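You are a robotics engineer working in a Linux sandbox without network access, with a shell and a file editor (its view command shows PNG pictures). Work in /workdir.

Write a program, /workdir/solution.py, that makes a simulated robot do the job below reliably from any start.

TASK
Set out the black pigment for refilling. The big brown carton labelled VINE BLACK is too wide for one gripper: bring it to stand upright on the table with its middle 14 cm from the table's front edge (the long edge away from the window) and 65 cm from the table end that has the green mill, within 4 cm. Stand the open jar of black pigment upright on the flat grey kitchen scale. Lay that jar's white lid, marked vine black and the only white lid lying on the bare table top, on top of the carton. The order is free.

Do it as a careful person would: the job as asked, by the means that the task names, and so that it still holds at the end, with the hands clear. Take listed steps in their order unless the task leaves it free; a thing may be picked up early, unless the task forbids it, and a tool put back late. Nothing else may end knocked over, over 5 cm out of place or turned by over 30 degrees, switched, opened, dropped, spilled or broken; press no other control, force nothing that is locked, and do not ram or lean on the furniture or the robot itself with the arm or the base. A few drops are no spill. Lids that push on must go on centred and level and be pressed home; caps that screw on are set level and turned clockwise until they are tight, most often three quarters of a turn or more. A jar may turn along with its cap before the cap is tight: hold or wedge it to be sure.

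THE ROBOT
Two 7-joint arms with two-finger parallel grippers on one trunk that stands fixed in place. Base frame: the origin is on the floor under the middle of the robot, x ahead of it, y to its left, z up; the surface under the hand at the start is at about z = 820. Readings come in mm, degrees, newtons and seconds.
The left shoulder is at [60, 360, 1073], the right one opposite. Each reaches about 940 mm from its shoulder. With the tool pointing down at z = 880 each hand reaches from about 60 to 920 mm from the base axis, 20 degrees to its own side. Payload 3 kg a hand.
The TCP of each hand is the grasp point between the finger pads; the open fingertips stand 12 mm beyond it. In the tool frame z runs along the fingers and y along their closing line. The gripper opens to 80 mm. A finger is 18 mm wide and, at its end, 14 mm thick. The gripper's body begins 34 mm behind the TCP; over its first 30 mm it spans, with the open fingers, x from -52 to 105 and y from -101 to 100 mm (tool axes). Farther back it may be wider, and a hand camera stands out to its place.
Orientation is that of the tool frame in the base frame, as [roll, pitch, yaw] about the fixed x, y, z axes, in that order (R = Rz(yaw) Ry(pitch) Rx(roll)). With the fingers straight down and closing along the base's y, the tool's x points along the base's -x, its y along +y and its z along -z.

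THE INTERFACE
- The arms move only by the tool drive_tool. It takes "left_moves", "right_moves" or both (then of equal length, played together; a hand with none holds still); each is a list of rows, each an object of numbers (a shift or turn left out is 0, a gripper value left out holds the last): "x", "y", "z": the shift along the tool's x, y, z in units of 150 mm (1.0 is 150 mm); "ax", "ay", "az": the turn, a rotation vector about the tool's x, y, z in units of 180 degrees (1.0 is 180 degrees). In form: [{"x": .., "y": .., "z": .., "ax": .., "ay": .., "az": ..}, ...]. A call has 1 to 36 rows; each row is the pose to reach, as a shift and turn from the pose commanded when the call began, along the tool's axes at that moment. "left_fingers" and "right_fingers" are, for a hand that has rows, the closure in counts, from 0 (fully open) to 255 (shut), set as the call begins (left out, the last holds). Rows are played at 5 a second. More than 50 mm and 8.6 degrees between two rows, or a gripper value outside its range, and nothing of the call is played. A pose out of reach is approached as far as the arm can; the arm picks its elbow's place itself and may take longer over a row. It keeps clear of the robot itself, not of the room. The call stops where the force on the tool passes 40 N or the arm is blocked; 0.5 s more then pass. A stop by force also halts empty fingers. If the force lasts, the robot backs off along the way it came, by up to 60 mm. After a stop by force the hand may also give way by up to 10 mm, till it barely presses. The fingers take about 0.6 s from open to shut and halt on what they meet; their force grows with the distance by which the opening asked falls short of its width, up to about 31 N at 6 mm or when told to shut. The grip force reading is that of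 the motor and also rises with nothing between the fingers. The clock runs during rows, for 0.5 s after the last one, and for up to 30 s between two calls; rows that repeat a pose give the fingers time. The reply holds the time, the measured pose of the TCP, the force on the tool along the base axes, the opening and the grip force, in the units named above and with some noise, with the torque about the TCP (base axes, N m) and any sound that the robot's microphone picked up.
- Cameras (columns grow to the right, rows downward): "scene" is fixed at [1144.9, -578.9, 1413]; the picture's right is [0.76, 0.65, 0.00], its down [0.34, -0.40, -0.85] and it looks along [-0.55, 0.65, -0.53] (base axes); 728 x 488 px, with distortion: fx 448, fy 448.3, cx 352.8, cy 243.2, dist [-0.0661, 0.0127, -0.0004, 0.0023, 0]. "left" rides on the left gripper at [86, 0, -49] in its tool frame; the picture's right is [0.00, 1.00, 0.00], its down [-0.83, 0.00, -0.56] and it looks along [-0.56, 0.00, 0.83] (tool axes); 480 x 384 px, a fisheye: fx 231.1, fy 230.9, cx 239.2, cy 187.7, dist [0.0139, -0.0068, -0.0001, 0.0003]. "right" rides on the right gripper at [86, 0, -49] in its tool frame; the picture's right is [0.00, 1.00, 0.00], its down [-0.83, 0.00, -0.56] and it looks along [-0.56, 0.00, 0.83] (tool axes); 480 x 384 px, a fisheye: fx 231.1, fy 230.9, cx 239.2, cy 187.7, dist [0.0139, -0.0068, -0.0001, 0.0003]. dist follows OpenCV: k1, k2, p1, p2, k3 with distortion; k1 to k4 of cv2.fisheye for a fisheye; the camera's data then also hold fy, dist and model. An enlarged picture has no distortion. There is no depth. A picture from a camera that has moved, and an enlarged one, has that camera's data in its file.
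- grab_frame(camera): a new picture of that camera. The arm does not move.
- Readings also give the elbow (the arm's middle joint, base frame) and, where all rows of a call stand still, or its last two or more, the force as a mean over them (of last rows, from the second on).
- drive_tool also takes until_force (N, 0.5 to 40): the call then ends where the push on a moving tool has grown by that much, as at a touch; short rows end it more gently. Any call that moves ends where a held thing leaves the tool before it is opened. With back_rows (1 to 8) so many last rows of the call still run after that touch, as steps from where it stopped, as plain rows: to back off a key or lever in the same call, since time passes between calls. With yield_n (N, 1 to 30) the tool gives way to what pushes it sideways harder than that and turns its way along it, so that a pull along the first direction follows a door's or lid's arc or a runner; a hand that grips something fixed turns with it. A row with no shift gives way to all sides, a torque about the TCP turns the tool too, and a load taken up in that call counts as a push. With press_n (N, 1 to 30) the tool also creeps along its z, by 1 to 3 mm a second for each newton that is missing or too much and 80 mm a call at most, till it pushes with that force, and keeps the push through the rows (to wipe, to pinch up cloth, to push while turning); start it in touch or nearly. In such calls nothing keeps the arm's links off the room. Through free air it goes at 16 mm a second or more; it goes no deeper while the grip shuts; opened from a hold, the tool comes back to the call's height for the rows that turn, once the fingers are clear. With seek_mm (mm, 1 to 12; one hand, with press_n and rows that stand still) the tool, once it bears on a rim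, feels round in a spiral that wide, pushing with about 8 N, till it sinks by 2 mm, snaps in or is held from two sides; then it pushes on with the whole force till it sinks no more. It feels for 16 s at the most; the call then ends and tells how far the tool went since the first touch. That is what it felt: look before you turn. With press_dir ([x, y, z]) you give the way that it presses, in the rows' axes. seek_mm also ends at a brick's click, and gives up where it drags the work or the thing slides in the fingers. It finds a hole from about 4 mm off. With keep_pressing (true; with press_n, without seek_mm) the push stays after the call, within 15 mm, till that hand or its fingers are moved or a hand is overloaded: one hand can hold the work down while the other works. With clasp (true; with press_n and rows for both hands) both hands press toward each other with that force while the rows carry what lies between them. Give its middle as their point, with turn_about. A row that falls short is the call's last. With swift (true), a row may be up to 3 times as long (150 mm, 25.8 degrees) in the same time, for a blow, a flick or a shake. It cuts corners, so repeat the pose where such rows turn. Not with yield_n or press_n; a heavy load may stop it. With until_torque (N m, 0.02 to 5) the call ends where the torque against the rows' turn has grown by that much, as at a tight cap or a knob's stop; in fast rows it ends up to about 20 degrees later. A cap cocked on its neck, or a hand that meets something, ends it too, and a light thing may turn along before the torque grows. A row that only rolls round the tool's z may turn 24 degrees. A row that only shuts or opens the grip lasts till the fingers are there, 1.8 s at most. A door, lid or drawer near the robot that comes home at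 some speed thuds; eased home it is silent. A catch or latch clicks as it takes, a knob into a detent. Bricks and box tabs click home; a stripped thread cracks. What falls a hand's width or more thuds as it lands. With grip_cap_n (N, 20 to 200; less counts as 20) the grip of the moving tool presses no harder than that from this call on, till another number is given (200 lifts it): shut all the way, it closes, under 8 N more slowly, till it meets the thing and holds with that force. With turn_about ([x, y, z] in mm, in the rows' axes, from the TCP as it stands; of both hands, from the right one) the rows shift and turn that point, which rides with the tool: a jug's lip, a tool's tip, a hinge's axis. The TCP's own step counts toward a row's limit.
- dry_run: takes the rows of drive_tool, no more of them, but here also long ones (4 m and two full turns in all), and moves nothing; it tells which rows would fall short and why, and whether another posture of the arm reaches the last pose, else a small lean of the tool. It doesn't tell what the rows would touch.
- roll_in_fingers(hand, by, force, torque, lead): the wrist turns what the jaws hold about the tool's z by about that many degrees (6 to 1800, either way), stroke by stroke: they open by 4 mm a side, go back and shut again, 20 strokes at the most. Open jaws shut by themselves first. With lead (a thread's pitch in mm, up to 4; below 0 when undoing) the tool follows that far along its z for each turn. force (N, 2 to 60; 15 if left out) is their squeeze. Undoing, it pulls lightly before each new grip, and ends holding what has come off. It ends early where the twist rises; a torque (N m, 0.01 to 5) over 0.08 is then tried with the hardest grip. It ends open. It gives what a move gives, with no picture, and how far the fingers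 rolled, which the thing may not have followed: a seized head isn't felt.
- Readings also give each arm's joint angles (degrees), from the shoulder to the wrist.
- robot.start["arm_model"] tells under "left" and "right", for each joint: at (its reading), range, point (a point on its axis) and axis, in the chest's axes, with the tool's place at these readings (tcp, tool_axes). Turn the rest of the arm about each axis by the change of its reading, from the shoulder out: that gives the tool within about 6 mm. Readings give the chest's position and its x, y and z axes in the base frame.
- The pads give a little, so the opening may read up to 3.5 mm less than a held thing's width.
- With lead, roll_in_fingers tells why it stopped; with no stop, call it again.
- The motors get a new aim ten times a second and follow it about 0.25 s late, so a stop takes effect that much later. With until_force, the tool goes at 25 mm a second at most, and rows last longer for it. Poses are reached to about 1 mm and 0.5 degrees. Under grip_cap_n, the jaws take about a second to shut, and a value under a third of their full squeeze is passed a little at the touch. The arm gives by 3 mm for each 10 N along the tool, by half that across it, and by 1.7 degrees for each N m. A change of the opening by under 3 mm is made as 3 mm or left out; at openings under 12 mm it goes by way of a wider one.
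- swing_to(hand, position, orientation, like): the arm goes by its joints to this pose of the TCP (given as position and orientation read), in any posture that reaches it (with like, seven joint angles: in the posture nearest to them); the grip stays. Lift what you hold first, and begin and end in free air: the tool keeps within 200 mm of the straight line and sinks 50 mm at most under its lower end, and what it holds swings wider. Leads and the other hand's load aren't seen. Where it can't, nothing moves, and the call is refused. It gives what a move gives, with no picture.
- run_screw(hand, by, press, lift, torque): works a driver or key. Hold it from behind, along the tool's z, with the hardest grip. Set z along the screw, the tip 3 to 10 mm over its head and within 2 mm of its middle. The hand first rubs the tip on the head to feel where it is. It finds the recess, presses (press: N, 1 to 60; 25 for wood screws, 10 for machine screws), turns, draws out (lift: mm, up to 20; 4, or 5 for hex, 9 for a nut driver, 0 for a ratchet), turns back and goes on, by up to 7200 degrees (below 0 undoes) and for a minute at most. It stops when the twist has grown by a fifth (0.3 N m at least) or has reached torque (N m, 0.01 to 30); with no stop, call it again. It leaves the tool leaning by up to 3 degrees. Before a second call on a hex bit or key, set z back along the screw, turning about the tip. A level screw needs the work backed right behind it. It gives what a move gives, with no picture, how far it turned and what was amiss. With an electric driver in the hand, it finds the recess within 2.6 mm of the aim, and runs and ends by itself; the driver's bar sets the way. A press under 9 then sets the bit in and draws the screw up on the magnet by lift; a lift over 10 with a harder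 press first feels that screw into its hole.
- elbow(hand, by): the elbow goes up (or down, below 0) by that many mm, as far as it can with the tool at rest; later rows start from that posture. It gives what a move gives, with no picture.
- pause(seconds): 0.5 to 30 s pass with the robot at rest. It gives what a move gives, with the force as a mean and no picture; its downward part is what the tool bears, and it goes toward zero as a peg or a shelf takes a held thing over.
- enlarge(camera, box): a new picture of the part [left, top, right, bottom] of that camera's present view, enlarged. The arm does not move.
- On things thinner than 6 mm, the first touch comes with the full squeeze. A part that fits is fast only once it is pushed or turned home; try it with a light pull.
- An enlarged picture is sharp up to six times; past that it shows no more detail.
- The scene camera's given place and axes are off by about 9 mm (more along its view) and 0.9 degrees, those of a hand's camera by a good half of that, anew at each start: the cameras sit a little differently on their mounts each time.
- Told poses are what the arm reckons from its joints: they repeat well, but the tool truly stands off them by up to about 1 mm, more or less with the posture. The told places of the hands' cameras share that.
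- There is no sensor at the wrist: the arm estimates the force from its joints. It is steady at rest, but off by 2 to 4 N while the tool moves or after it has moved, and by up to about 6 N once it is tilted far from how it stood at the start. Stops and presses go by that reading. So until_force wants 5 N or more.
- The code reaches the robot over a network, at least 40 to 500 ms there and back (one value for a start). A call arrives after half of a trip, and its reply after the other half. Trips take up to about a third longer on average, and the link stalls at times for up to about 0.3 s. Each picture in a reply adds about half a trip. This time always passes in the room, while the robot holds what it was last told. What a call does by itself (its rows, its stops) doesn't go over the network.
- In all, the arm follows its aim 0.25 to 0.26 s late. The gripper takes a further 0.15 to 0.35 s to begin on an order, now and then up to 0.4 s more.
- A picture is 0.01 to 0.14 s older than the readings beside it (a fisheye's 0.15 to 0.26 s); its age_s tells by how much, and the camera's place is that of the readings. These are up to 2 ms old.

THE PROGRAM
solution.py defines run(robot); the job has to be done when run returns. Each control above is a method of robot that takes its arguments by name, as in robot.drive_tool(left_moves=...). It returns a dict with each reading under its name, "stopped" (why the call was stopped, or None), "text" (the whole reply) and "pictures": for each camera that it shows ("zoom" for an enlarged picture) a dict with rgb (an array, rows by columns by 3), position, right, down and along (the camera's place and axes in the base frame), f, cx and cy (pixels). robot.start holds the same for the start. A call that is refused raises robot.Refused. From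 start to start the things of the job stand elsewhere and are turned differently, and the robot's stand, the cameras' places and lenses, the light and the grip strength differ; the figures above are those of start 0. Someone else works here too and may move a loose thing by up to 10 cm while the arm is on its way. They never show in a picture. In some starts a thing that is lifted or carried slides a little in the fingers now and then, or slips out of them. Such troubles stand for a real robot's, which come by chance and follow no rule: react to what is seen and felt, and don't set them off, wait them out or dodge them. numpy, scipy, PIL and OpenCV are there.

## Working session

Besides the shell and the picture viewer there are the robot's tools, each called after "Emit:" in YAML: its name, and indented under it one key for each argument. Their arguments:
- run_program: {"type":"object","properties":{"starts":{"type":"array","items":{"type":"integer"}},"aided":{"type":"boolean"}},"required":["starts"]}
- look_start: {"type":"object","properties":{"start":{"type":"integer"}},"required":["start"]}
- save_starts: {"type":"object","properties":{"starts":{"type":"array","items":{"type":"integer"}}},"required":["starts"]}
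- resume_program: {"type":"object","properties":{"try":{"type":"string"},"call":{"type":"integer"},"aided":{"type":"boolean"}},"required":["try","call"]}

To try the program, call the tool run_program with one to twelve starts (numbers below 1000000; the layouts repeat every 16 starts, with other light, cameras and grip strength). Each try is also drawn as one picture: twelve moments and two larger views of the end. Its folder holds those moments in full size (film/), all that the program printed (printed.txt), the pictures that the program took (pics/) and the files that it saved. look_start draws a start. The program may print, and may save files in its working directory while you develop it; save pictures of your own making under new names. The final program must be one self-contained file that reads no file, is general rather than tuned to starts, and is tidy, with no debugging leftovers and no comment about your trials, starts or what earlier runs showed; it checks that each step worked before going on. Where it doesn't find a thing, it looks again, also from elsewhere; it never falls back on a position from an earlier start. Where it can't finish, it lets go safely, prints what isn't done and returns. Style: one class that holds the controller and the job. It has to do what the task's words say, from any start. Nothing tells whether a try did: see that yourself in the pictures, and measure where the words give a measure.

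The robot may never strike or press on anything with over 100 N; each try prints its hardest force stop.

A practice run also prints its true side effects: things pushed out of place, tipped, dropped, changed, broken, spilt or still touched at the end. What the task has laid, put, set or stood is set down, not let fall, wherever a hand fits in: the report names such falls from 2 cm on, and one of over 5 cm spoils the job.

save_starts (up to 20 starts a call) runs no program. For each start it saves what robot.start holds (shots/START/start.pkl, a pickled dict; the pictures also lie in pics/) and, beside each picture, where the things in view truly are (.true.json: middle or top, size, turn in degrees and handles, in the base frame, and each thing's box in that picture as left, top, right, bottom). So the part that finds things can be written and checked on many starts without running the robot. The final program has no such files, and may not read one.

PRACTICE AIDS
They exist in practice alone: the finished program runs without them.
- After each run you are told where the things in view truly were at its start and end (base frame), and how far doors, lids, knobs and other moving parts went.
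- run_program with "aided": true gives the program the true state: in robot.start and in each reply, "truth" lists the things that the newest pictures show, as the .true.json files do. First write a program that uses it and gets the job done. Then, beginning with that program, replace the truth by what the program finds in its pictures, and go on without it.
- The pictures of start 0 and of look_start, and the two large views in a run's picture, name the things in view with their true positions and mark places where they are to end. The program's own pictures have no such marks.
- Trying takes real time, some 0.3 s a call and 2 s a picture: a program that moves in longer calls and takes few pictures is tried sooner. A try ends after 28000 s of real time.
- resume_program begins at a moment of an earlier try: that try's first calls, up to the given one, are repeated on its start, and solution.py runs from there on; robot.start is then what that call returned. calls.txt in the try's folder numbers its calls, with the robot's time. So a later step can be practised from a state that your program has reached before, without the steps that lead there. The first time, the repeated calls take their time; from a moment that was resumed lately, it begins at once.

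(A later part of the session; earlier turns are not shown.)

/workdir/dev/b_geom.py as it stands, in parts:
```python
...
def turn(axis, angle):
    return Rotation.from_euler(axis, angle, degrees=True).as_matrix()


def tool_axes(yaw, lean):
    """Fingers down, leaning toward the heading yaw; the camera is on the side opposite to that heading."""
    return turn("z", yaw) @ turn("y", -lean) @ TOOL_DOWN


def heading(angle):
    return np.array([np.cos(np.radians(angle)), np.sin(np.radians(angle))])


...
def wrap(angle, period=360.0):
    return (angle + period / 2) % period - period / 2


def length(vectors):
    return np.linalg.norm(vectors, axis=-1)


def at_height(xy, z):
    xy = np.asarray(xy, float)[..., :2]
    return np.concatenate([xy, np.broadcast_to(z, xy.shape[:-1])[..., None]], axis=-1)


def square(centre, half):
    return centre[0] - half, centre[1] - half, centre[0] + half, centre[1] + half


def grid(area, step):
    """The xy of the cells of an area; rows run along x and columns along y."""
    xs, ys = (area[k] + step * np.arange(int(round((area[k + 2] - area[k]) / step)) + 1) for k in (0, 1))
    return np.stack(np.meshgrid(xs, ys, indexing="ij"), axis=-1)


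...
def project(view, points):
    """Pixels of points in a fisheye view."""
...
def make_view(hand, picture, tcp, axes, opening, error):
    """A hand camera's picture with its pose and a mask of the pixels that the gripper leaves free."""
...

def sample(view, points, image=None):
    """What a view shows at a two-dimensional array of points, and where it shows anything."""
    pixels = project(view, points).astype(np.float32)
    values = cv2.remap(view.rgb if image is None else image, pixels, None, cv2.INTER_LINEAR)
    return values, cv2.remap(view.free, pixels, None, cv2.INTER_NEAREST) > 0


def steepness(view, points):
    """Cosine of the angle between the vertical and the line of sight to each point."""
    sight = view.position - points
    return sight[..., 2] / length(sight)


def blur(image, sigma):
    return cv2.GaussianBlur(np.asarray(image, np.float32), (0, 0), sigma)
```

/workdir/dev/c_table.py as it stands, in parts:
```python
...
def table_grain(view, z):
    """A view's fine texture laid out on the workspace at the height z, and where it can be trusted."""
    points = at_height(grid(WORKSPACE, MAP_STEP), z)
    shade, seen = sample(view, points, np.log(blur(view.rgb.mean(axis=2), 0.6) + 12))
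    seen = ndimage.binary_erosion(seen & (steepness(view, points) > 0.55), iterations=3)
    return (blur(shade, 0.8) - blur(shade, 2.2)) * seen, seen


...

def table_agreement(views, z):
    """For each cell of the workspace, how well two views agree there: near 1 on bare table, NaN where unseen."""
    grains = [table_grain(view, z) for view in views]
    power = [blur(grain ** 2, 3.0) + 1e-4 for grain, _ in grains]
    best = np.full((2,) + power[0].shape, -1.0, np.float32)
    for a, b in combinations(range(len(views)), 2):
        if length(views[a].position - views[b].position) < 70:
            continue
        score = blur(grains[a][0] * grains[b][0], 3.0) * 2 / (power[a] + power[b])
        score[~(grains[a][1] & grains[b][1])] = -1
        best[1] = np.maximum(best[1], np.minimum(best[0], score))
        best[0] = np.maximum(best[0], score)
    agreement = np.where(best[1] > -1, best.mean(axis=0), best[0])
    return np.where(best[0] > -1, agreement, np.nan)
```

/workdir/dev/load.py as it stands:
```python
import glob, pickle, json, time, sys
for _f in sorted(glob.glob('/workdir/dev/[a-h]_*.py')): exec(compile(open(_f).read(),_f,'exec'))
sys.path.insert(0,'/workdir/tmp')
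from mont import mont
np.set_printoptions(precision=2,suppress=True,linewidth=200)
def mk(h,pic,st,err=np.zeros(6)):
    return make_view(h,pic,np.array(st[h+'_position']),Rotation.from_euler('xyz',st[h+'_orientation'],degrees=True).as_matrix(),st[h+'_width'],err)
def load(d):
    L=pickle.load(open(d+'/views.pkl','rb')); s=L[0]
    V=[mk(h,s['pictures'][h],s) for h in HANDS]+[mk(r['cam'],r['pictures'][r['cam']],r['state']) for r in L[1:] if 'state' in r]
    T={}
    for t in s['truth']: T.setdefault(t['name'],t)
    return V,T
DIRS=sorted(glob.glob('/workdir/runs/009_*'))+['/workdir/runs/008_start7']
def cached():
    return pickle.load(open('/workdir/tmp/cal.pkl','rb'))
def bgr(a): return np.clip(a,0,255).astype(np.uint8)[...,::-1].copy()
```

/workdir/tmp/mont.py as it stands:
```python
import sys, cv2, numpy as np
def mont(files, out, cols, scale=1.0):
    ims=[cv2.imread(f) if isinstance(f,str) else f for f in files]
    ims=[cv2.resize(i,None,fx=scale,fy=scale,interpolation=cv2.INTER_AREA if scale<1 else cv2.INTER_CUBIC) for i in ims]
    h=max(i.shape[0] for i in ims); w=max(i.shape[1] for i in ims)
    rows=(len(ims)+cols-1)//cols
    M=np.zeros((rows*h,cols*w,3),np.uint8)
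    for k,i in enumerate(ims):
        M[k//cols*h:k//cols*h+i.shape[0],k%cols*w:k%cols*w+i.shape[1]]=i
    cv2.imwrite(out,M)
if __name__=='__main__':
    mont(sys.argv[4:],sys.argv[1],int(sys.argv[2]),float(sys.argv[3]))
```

View /workdir/tmp/m.png

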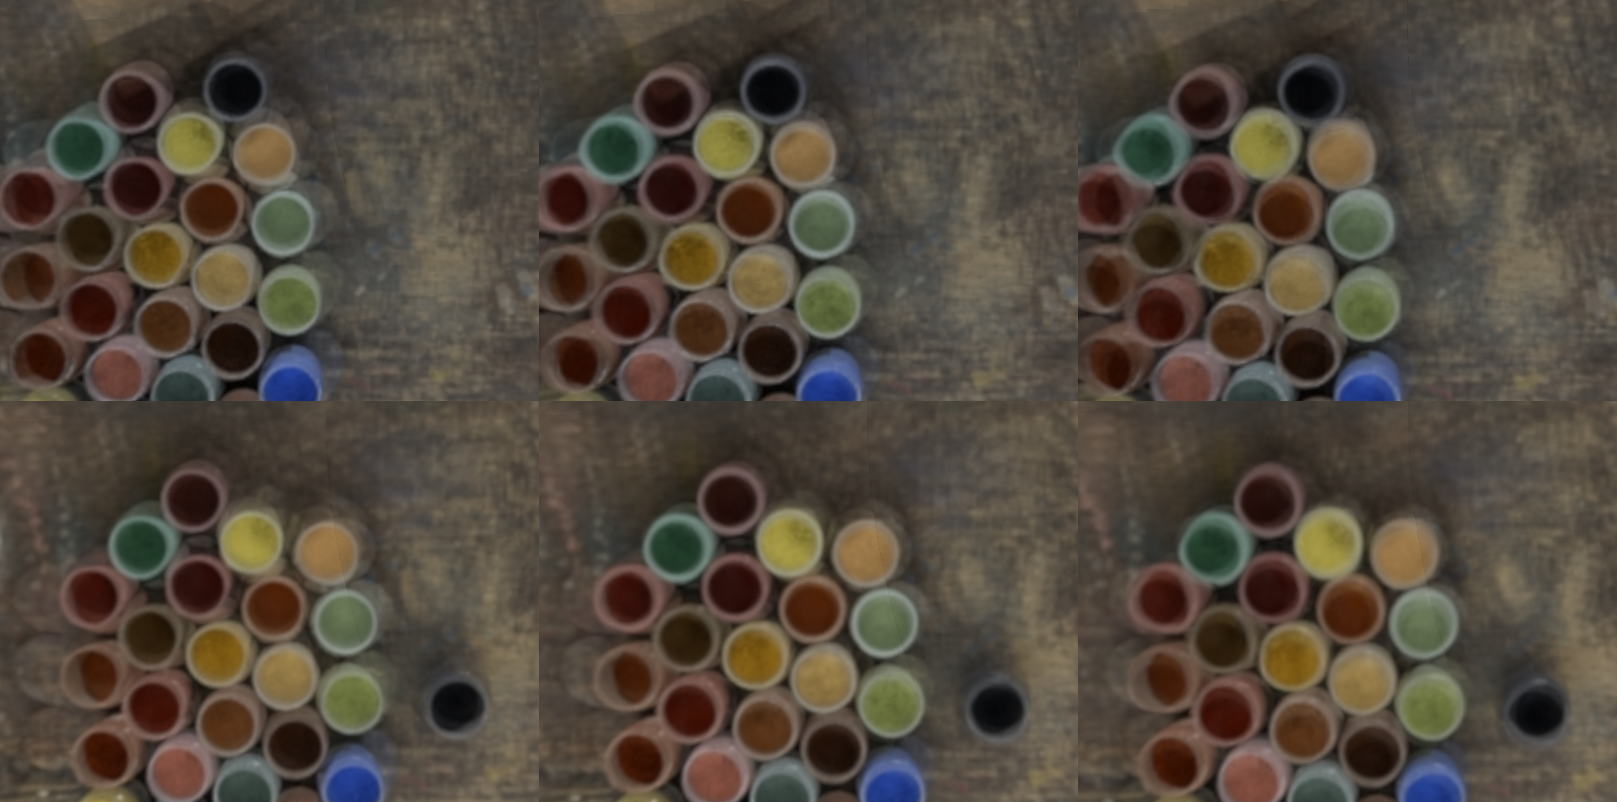

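```bash
cd /workdir; cat >> dev/c_table.py <<'E'
def find_edge(agreement, angles):
    """The straight table edge whose inward normal is one of the angles, as (angle, offset), or None."""
    seen = np.isfinite(agreement)
    places, on_table = grid(WORKSPACE, MAP_STEP)[seen], np.clip(agreement[seen], 0.1, 0.8) - 0.45
    best = (0.0, None, None)
    for angle in angles:
        depth = places @ heading(angle)
        profile = np.bincount(np.round(depth - depth.min()).astype(int), on_table)
        sums = np.concatenate([[0], np.cumsum(ndimage.gaussian_filter1d(profile, 2))])
        outside, inside = sums[40:-40] - sums[:-80], sums[80:] - sums[40:-40]
        rise = np.where((inside > 0) & (outside < 0), inside - outside, 0)
        if rise.max() > best[0]:
            best = (rise.max(), angle, depth.min() + rise.argmax() + 39.5)
    return best[1:] if best[0] > 600 else None


def find_table_corner(agreement):
    """The front corner at the mill's end, which is to the robot's right, and the way in from the front edge."""
    front = find_edge(agreement, np.arange(-15, 15.1, 0.5))
    end = front and find_edge(agreement, [front[0] + 90])
    if not end:
        return None
    return SimpleNamespace(xy=front[1] * heading(front[0]) + end[1] * heading(end[0]), yaw=front[0])


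E
cat > dev/d_things.py <<'E'
# ---------------------------------------------------------------- the things

def log_colours(view):
    """Log colours of a view, taken relative to its middling colour so that light and colour cast drop out."""
    colours = np.log(blur(view.rgb, 0.7) + 10)
    return colours - np.median(colours[view.free > 0], axis=0)


def ramp(values, low, high):
    return np.clip((values - low) / (high - low), 0, 1)


def roughness(view):
    shade = np.log(view.rgb.mean(axis=2) + 10)
    return np.sqrt(blur((blur(shade, 0.9) - blur(shade, 1.8)) ** 2, 1.5))


def peaks(score, places, least, apart):
    """The local maxima of a score above a limit, best first, as (xy, score)."""
    found = []
    cells = np.argwhere((score > least) & (score == ndimage.maximum_filter(score, 5)))
    for cell in sorted(map(tuple, cells), key=lambda cell: -score[cell]):
        if all(length(places[cell] - xy) > apart for xy, _ in found):
            found.append((places[cell], float(score[cell])))
    return found


def mouth_contrast(views, places, floor, mouth=21.0, inner=25.0, fill=29.0):
    """How much each place looks like an open jar standing at the height floor, and the colour in it.

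    The pigment shows where the mouth and the pigment's surface overlap, and the glass round it is lighter.
    """
    spokes = heading(np.arange(0, 360, 22.5)).T
    contrast = np.zeros(places.shape[:-1] + (len(spokes),))
    colour, total = np.zeros(places.shape[:-1] + (3,)), np.zeros(places.shape[:-1])
    rim = floor + JAR_HEIGHT
    for view in views:
        weight = ramp(steepness(view, at_height(places, rim)), 0.5, 1.0) ** 2 * sample(view, at_height(places, rim))[1]
        near = weight > 0.01
        if not near.any():
            continue
        shrink = (view.position[2] - rim) / (view.position[2] - floor - fill)
        shift = (view.position[:2] - places[near]) * (1 - shrink)
        offset = length(shift)[:, None] + 1e-6
        middle = shift / offset * (mouth + np.maximum(-mouth, offset - inner * shrink)) / 2
        border = np.inf
        for centre, radius in ((-middle, mouth), (shift - middle, inner * shrink)):
            along = centre @ spokes.T
            border = np.minimum(border, along + np.sqrt(np.maximum(radius ** 2 - length(centre)[:, None] ** 2 + along ** 2, 0)))
        colours = log_colours(view)
        (core, _), (inside, _), (outside, seen) = (
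            sample(view, at_height((places[near] + middle)[:, None] + reach[..., None] * spokes, rim), colours)
            for reach in (border / 2, border - 2.5, border + 2.5))
        weight = weight[near] * seen.all(axis=1)
        contrast[near] += weight[:, None] * (outside.min(axis=2) - inside.min(axis=2))
        colour[near] += weight[:, None] * core.mean(axis=1)
        total[near] += weight
    total = total[..., None] + 1e-6
    return contrast / total, colour / total


E
python3 - <<'E'
s=open('/workdir/dev/b_geom.py').read()
old=s[s.index('def sample('):s.index('def steepness')]
new='''def sample(view, points, image=None):
    """What a view, or an image made from it, shows at points, and at which of them it shows anything."""
    image = view.rgb if image is None else np.asarray(image, np.float32)
    shape, count = points.shape[:-1], points.size // 3
    pixels = np.resize(project(view, points).astype(np.float32), (count // 256 + 1, 256, 2))
    values = cv2.remap(image, pixels, None, cv2.INTER_LINEAR).reshape((-1,) + image.shape[2:])[:count]
    seen = cv2.remap(view.free, pixels, None, cv2.INTER_NEAREST).ravel()[:count] > 0
    return values.reshape(shape + image.shape[2:]), seen.reshape(shape)


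'''
open('/workdir/dev/b_geom.py','w').write(s.replace(old,new))
E
cat > tmp/t3.py <<'E'
exec(open('/workdir/dev/load.py').read())
C=cached()
for name,V,T,z,A,e in C:
    c=find_table_corner(A); f=T['table front']['top']
    print(name,c.xy-[f[0]-125,f[1]-1000],c.yaw, end=' | ')
print()
name,V,T,z,A,e=C[-1]
L=pickle.load(open('/workdir/runs/008_start7/views.pkl','rb'))
J=np.array(T['pigment jar']['centre'][:2])
CV=[make_view('left',r['pictures']['left'],np.r_[J,h],tool_axes(-180,-10),80,e['left']) for r,h in zip(L[9:11],(980,900))]
P=grid(square(J,3),0.5); res=[]
for m,i,f in product((19,20,21,22,23),(22,23,24,25,26,27),(24,26,28,30,32,34)):
    s=sum(mouth_contrast([v],P,z,m,i,f)[0].mean(-1) for v in CV+[V[4]])
    res.append((s.max().round(3),m,i,f,P.reshape(-1,2)[s.argmax()]-J))
for r in sorted(res,key=lambda r:-r[0])[:5]: print(r)
ims=[]
for k in (0,1,4,6,8,9):
    name,V,T,z,A,e=C[k]
    v=V[[8,1,0,9][k%4]]
    lc=log_colours(v)
    ims+= [bgr(v.rgb*(0.5+0.5*v.free[...,None])), bgr(np.dstack([128+200*(lc[...,0]-lc[...,2])]*3)), bgr(np.dstack([roughness(v)*5000]*3))]
mont(ims,'/workdir/tmp/m.png',6,0.65)
E
python3 tmp/t3.py
```

```text
_start0 [-14.21   3.45] -0.5 | _start1 [ -7.6  631.88] -0.5 | start11 [-9.42 -0.66] -0.5 | start12 [-16.22  -3.1 ] -0.5 | start13 [-13.32  -2.14] -0.5 | start14 [-13.19  -2.11] -0.5 | _start2 [-16.78   4.94] -0.5 | start31 [-4.5  1.5] 0.0 | _start4 [-11.5   4.5] 0.0 | _start5 [-6.5 -0.5] 0.0 | _start7 [-10.5  -1.5] 0.0 | 
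(np.float64(3.894), 21, 27, 24, array([ 1.5, -0.5]))
(np.float64(3.882), 21, 26, 26, array([ 1.5, -0.5]))
(np.float64(3.862), 21, 25, 26, array([ 1.5, -0.5]))
(np.float64(3.862), 21, 25, 28, array([ 2. , -0.5]))
(np.float64(3.857), 21, 26, 24, array([ 1.5, -0.5]))
```

View /workdir/tmp/m.png

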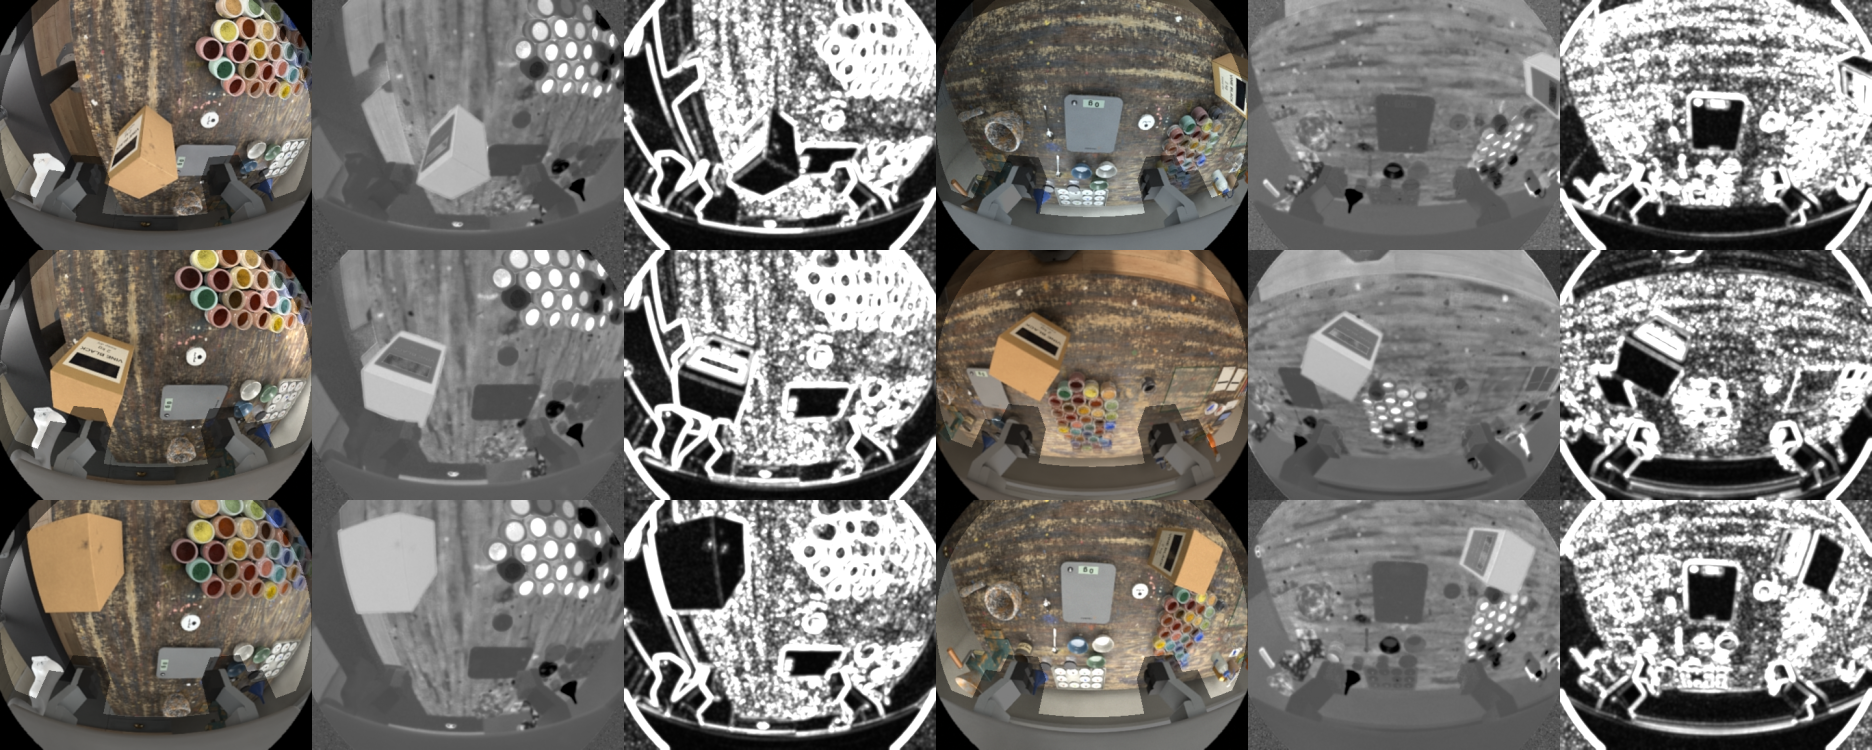

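```bash
cd /workdir; python3 - <<'E'
s=open('dev/c_table.py').read()
s=s[:s.index('def table_agreement')]
s+='''def table_agreement(views, z):
    """For each cell of the workspace, how well the views agree: high on bare table, 0 off it, NaN where unseen."""
    grains = [table_grain(view, z) for view in views]
    total, count = np.zeros((2,) + grains[0][0].shape)
    for a, b in combinations(range(len(views)), 2):
        if length(views[a].position - views[b].position) > 70:
            (first, first_seen), (second, second_seen) = grains[a], grains[b]
            total += 2 * first * second / (first ** 2 + second ** 2 + 2e-4)
            count += first_seen & second_seen
    return np.where(count > 0, total / np.maximum(count, 1), np.nan)


def find_edge(places, agreement, angles, band=40):
    """The table edge whose inward normal is one of the angles, as (angle, offset), or None if none is clear."""
    on_table = agreement - 0.22
    best = None
    for angle in angles:
        depth = places @ heading(angle)
        beyond = np.cumsum(np.bincount(np.round(depth - depth.min()).astype(int), on_table))
        if best is None or beyond.min() < best[0]:
            best = (beyond.min(), angle, depth.min() + beyond.argmin() + 0.5)
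    _, angle, offset = best
    depth = places @ heading(angle) - offset
    outside, inside = agreement[(depth < 0) & (depth > -band)], agreement[(depth > 0) & (depth < band)]
    if min(len(outside), len(inside)) < 1000 or inside.mean() - outside.mean() < 0.2:
        return None
    return angle, offset + 2 * MAP_STEP  # the texture filter smears the table outward by this much


def find_table_corner(views, z):
    """The front corner at the mill's end, which is to the robot's right, and the way in from the front edge."""
    agreement = table_agreement(views, z)
    seen = np.isfinite(agreement)
    places, agreement = grid(WORKSPACE, MAP_STEP)[seen], agreement[seen]
    front = find_edge(places, agreement, np.arange(-15, 15.1, 0.25))
    if front is None:
        return None
    strip = np.abs(places @ heading(front[0]) - front[1] - 160) < 150
    end = find_edge(places[strip], agreement[strip], [front[0] + 90])
    if end is None:
        return None
    return SimpleNamespace(xy=front[1] * heading(front[0]) + end[1] * heading(end[0]), yaw=front[0])


'''
open('dev/c_table.py','w').write(s)
s=open('dev/d_things.py').read()
s=s.replace("mouth=21.0, inner=25.0, fill=29.0","mouth=21.0, inner=25.5, fill=27.0")
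old=s[s.index('def log_colours'):s.index('def ramp')]
s=s.replace(old,'''def log_colours(view):
    """Log colours of a view, relative to its middling brightness and to the tint of its grey and white parts."""
    colours = np.log(blur(view.rgb, 0.7) + 10)
    lit = colours[::3, ::3][view.rgb[::3, ::3].min(axis=2) > 25]
    warmth = lit[:, 0] - lit[:, 2]
    low, high = np.percentile(warmth, (5, 25))
    tint = lit[(warmth >= low) & (warmth <= high)].mean(axis=0)
    return colours - (tint - tint.mean()) - np.median(colours[view.free > 0])


''')
s+='''def find_jars(views, area, floor):
    """The open jars that stand at the height floor, each with a measure of how far from black its pigment is."""
    def rate(places):
        contrast, colour = mouth_contrast(views, places, floor)
        return np.sort(contrast, axis=-1), colour

    places = grid(area, 2.5)
    contrast, _ = rate(places)
    jars = []
    for xy, _ in peaks(contrast[..., 1:8].mean(axis=-1), places, 0.08, 1.6 * JAR_RADIUS)[:70]:
        jars.append(SimpleNamespace(xy=xy, floor=floor))
    if jars:
        places = np.array([grid(square(jar.xy, 3), 0.5).reshape(-1, 2) for jar in jars])
        for jar, nearby, contrast, colour in zip(jars, places, *rate(places)):
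            best = contrast.mean(axis=-1).argmax()
            jar.xy, jar.score = nearby[best], contrast[best, 1:8].mean()
            jar.tone = colour[best].max() + np.ptp(colour[best])
    return jars


def find_lids(views, area, floor):
    """The white discs of the lid's size that lie at the height floor with nothing white round them, best first."""
    spokes = heading(np.arange(0, 360, 22.5)).T
    top = floor + LID_HEIGHT

    def rate(places):
        marks, total = np.zeros(places.shape[:-1] + (3,)), np.zeros(places.shape[:-1])
        for view in views:
            middles = at_height(places, top)
            weight = ramp(steepness(view, middles), 0.35, 1.0) ** 2 * sample(view, middles)[1]
            near = weight > 0.01
            if not near.any():
                continue
            wall = (view.position[:2] - places[near]) * LID_HEIGHT / (view.position[2] - floor)
            outline = LID_RADIUS + np.maximum(wall @ spokes.T, 0)
            whiteness = log_colours(view).min(axis=2)
            (inside, _), (outside, seen), (around, _) = (
                sample(view, at_height(places[near][:, None] + reach[..., None] * spokes, top), whiteness)
                for reach in (np.full_like(outline, LID_RADIUS - 2.5), outline + 3, outline + 16))
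            weight = weight[near] * seen.all(axis=1)
            rim = np.sort(inside - outside, axis=1)
            apart = np.median(inside, axis=1) - np.sort(around, axis=1)[:, -5:].mean(axis=1)
            marks[near] += weight[:, None] * np.column_stack([rim[:, 1:8].mean(axis=1), rim.mean(axis=1), apart])
            total[near] += weight
        return marks / (total[..., None] + 1e-6)

    places = grid(area, 3.0)
    lids = []
    for xy, _ in peaks(rate(places)[..., 0], places, 0.2, LID_RADIUS)[:8]:
        nearby = grid(square(xy, 4), 0.5).reshape(-1, 2)
        marks = rate(nearby)
        best = marks[:, 1] > 0.97 * marks[:, 1].max()
        rim, _, apart = marks[best].mean(axis=0)
        lids.append(SimpleNamespace(xy=nearby[best].mean(axis=0), floor=floor, score=min(rim, apart)))
    return sorted(lids, key=lambda lid: -lid.score)


def outline_steps(view, image, poses, size, floor, spread):
    """How an image falls off across the outline of an upright block, for poses (x, y, yaw), and where that shows."""
    signs = np.array([s for s in product((-1, 0, 1), repeat=3) if np.count_nonzero(s) == 2])
    runs = 1 - np.abs(signs)
    local = (signs[:, None] + np.linspace(-0.8, 0.8, 9)[:, None] * runs[:, None]) * size / 2
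    axes, middles = turn("z", poses[:, 2:]), at_height(poses, floor + size[2] / 2)
    eye = np.einsum("kij,ki->kj", axes, view.position - middles)
    on_outline = (eye[:, None] * signs > size / 2).sum(axis=2) == 1
    offsets = np.einsum("kij,epj->kepi", axes, local)
    sight = middles[:, None, None] + offsets - view.position
    outward = np.cross(np.einsum("kij,ej->kei", axes, runs)[:, :, None], sight)
    outward *= (np.sign((outward * offsets).sum(axis=-1)) * length(sight) / (length(outward) + 1e-9))[..., None]
    (inside, seen_in), (outside, seen_out) = (
        sample(view, view.position + sight + side * outward * spread / view.focal[0], image) for side in (-1, 1))
    seen = seen_in & seen_out & on_outline[..., None]
    return (inside - outside).reshape(len(poses), -1), seen.reshape(len(poses), -1)


def find_block(views, area, size, floor, likeness, shade):
    """An upright block of a known size: roughly by what its top looks like, then exactly by its outline.

    Its score is the share of the outline at which the views do show an edge.
    """
    step = 4.0
    places = grid(area, step)
    votes, count = np.zeros((2,) + places.shape[:2], np.float32)
    for view in views:
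        tops = at_height(places, floor + size[2])
        vote, seen = sample(view, tops, likeness(view))
        weight = seen * ramp(steepness(view, tops), 0.15, 0.6)
        votes, count = votes + vote * weight, count + weight
    votes = ((votes / (count + 0.2)) ** 2).astype(np.float32)
    cells = grid(square((0, 0), step * np.ceil(length(size[:2]) / 2 / step + 8)), step)
    guesses = []
    for yaw in range(0, 180, 5):
        beyond = (np.abs(cells @ turn("z", yaw)[:2, :2]) - size[:2] / 2).max(axis=2)
        top, margin = beyond < 0, (beyond > 0) & (beyond < 20)
        fit = cv2.filter2D(votes, -1, top / top.sum() - 0.6 * margin / margin.sum(), borderType=cv2.BORDER_CONSTANT)
        guesses += [(score, np.array([*xy, yaw])) for xy, score in peaks(fit, places, max(0.15, 0.6 * fit.max()), 60)[:3]]
    starts = []
    for _, pose in sorted(guesses, key=lambda guess: -guess[0]):
        if all(length((pose - other)[:2]) > 40 or abs(wrap(pose[2] - other[2], 180)) > 25 for other in starts):
            starts.append(pose)
    images = [shade(view) for view in views]
    nudges = np.array(list(product((0, -1, 1), repeat=3))) * [1, 1, 0.7]
    blocks = []
    for pose in starts[:4]:
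        for spread, stride in [(6, 4)] * 4 + [(3, 2)] * 3 + [(1.8, 0.7)] * 3:
            steps, seen = (np.hstack(part) for part in zip(*(
                outline_steps(view, image, pose + stride * nudges, size, floor, spread)
                for view, image in zip(views, images))))
            best = ((np.tanh(steps / 0.5) * seen).sum(axis=1) / (seen.sum(axis=1) + 5)).argmax()
            pose = pose + stride * nudges[best]
        score = (seen[best] & (steps[best] > 0.1)).sum() / (seen[best].sum() + 5)
        blocks.append(SimpleNamespace(xy=pose[:2], yaw=wrap(pose[2], 180), size=size, floor=floor, score=score))
    return max(blocks, key=lambda block: block.score, default=None)


def find_carton(views, area, floor):
    def likeness(view):
        return ramp(log_colours(view) @ [1, 0, -1], 0.4, 0.6) * ramp(-roughness(view), -0.04, -0.02)

    return find_block(views, area, CARTON, floor, likeness, lambda view: log_colours(view) @ [1.0, 0.25, -1.0])


def find_scale(views, area, floor):
    def likeness(view):
        return ramp(-np.ptp(log_colours(view), axis=2), -0.25, -0.15) * ramp(-roughness(view), -0.03, -0.015)

    return find_block(views, area, SCALE, floor, likeness, lambda view: log_colours(view) @ [-0.5, 0.0, 1.0])


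'''
open('dev/d_things.py','w').write(s)
E
cat > tmp/t4.py <<'E'
exec(open('/workdir/dev/load.py').read())
C=cached(); ims=[]
for name,V,T,z,A,e in C:
    t0=time.time(); c=find_table_corner(V,z); f=T['table front']['top']
    g=c and c.xy+140*heading(c.yaw)+650*heading(c.yaw+90)-[f[0]+15,f[1]-350]
    area=(f[0]-125,-450,1020,650)
    t1=time.time(); ca=find_carton(V,area,z); t2=time.time(); sc=find_scale(V,area,z); t3=time.time(); J=find_jars(V,area,z); t4=time.time(); Ld=find_lids(V,area,z); t5=time.time()
    J.sort(key=lambda j:j.tone); tc=T['stock carton']
    print(name,'goal',g,'carton',ca.xy-tc['centre'][:2],'%.1f %.2f'%(wrap(ca.yaw-tc['yaw'],180),ca.score),'scale',sc.xy-T['kitchen scale pan']['top'][:2],'%.1f %.2f'%(sc.yaw,sc.score),
      'jar',len(J),J[0].xy-T['pigment jar']['centre'][:2],['%.2f/%.2f'%(j.tone,j.score) for j in J[:3]],'lid',Ld[0].xy-T['jar lid']['centre'][:2],['%.2f'%l.score for l in Ld[:3]])
    P=grid((600,-400,1020,600),1.5); acc=0;w=0
    for v in V:
        im,seen=sample(v,at_height(P,z+38)); k=seen*np.clip(steepness(v,at_height(P,z))-0.5,0,1)**2; acc=acc+im*k[...,None]; w=w+k
    im=bgr(acc/(w[...,None]+1e-6))
    for j in J:
        q=tuple(int(x) for x in ((j.xy-[600,-400])/1.5)[::-1]); cv2.circle(im,q,18,(0,255,0)); cv2.putText(im,'%d'%(j.score*100),(q[0]-10,q[1]+4),0,0.4,(255,255,255))
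    ims.append(im)
print(np.diff([t0,t1,t2,t3,t4,t5]))
mont([ims[i] for i in (0,1,2,7,8,9)],'/workdir/tmp/m.png',2,1)
E
python3 tmp/t4.py
```

```text
_start0 goal [ 4.5 10.5] carton [ 0.4 -0.3] -1.2 0.97 scale [-15.7 -11.1] -3.0 0.54 jar 26 [ 0. -2.] ['-1.15/1.09', '-0.52/0.09', '-0.29/0.14'] lid [ 0.56 -1.17] ['0.65', '-0.16']
_start1 goal [0.58 2.59] carton [ 2.  -0.4] -0.4 0.97 scale [-14.4  -5.1] -3.0 0.64 jar 26 [ 1.  -0.5] ['-1.50/1.07', '-0.10/0.13', '-0.08/1.20'] lid [1.  0.5] ['0.82', '0.07']
start11 goal [6.3  8.27] carton [1.7 0.7] 0.3 0.95 scale [-12.3  -0.9] -3.0 0.66 jar 28 [0. 0.] ['-1.12/1.11', '-0.64/0.14', '-0.45/0.09'] lid [1.36 0.94] ['0.88']
start12 goal [ 0.5 -3.5] carton [0.  0.3] 1.1 0.97 scale [-15.7  -1.6] -3.5 0.60 jar 28 [-1.  -0.5] ['-1.19/0.99', '-0.48/0.16', '-0.30/0.08'] lid [-0.25 -0.11] ['0.76', '0.20']
start13 goal [ 2.5 -1.5] carton [0.7 1.3] -0.6 0.98 scale [-16.4  -5.1] -2.0 0.69 jar 30 [0.  0.5] ['-1.23/1.05', '-0.46/0.15', '-0.04/1.20'] lid [0. 1.] ['0.84']
start14 goal [-0.97  7.04] carton [0.3 2. ] -0.5 0.98 scale [-16.4  -5.1] -3.5 0.60 jar 33 [-0.5  0. ] ['-1.14/1.02', '-0.68/0.15', '-0.43/0.16'] lid [0.25 1.39] ['0.88', '0.20']
_start2 goal [-0.8   5.04] carton [1. 0.] -0.4 0.96 scale [-15.7 -11.1] -3.0 0.64 jar 32 [ 1.5 -1.5] ['-1.08/0.90', '-0.54/0.10', '-0.22/0.12'] lid [ 0.54 -0.61] ['0.62', '0.25', '0.06']
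start31 goal [ 3.45 -0.02] carton [0.7 0. ] 0.0 0.98 scale [-16.4 -11.1] -3.0 0.67 jar 29 [0.5 0.5] ['-1.18/1.04', '-0.55/0.15', '-0.45/0.09'] lid [ 0.26 -0.07] ['0.73', '0.21', '-0.00']
_start4 goal [-0.5   5.01] carton [-0.7  0. ] 0.2 0.95 scale [-17.7  -7.1] -3.4 0.69 jar 28 [-1.5 -0.5] ['-1.23/0.77', '-0.43/0.09', '-0.27/0.12'] lid [-0.94  0.17] ['0.75', '0.15']
_start5 goal [-0.47  3.76] carton [ 1.  -0.3] 0.3 0.98 scale [-16.4  -7.1] -3.0 0.60 jar 35 [ 0.5 -0.5] ['-1.14/1.00', '-0.49/0.20', '-0.36/0.09'] lid [ 0.62 -0.19] ['0.70', '0.26']
_start7 goal [1.46 3.51] carton [0.  0.7] -0.3 0.98 scale [-16.4  -7.1] -4.0 0.59 jar 29 [ 1.  -0.5] ['-1.14/0.98', '-0.55/0.18', '-0.03/0.08'] lid [0.39 0.  ] ['0.84', '-0.14']
[0.5  0.66 0.76 2.27 1.67]
```

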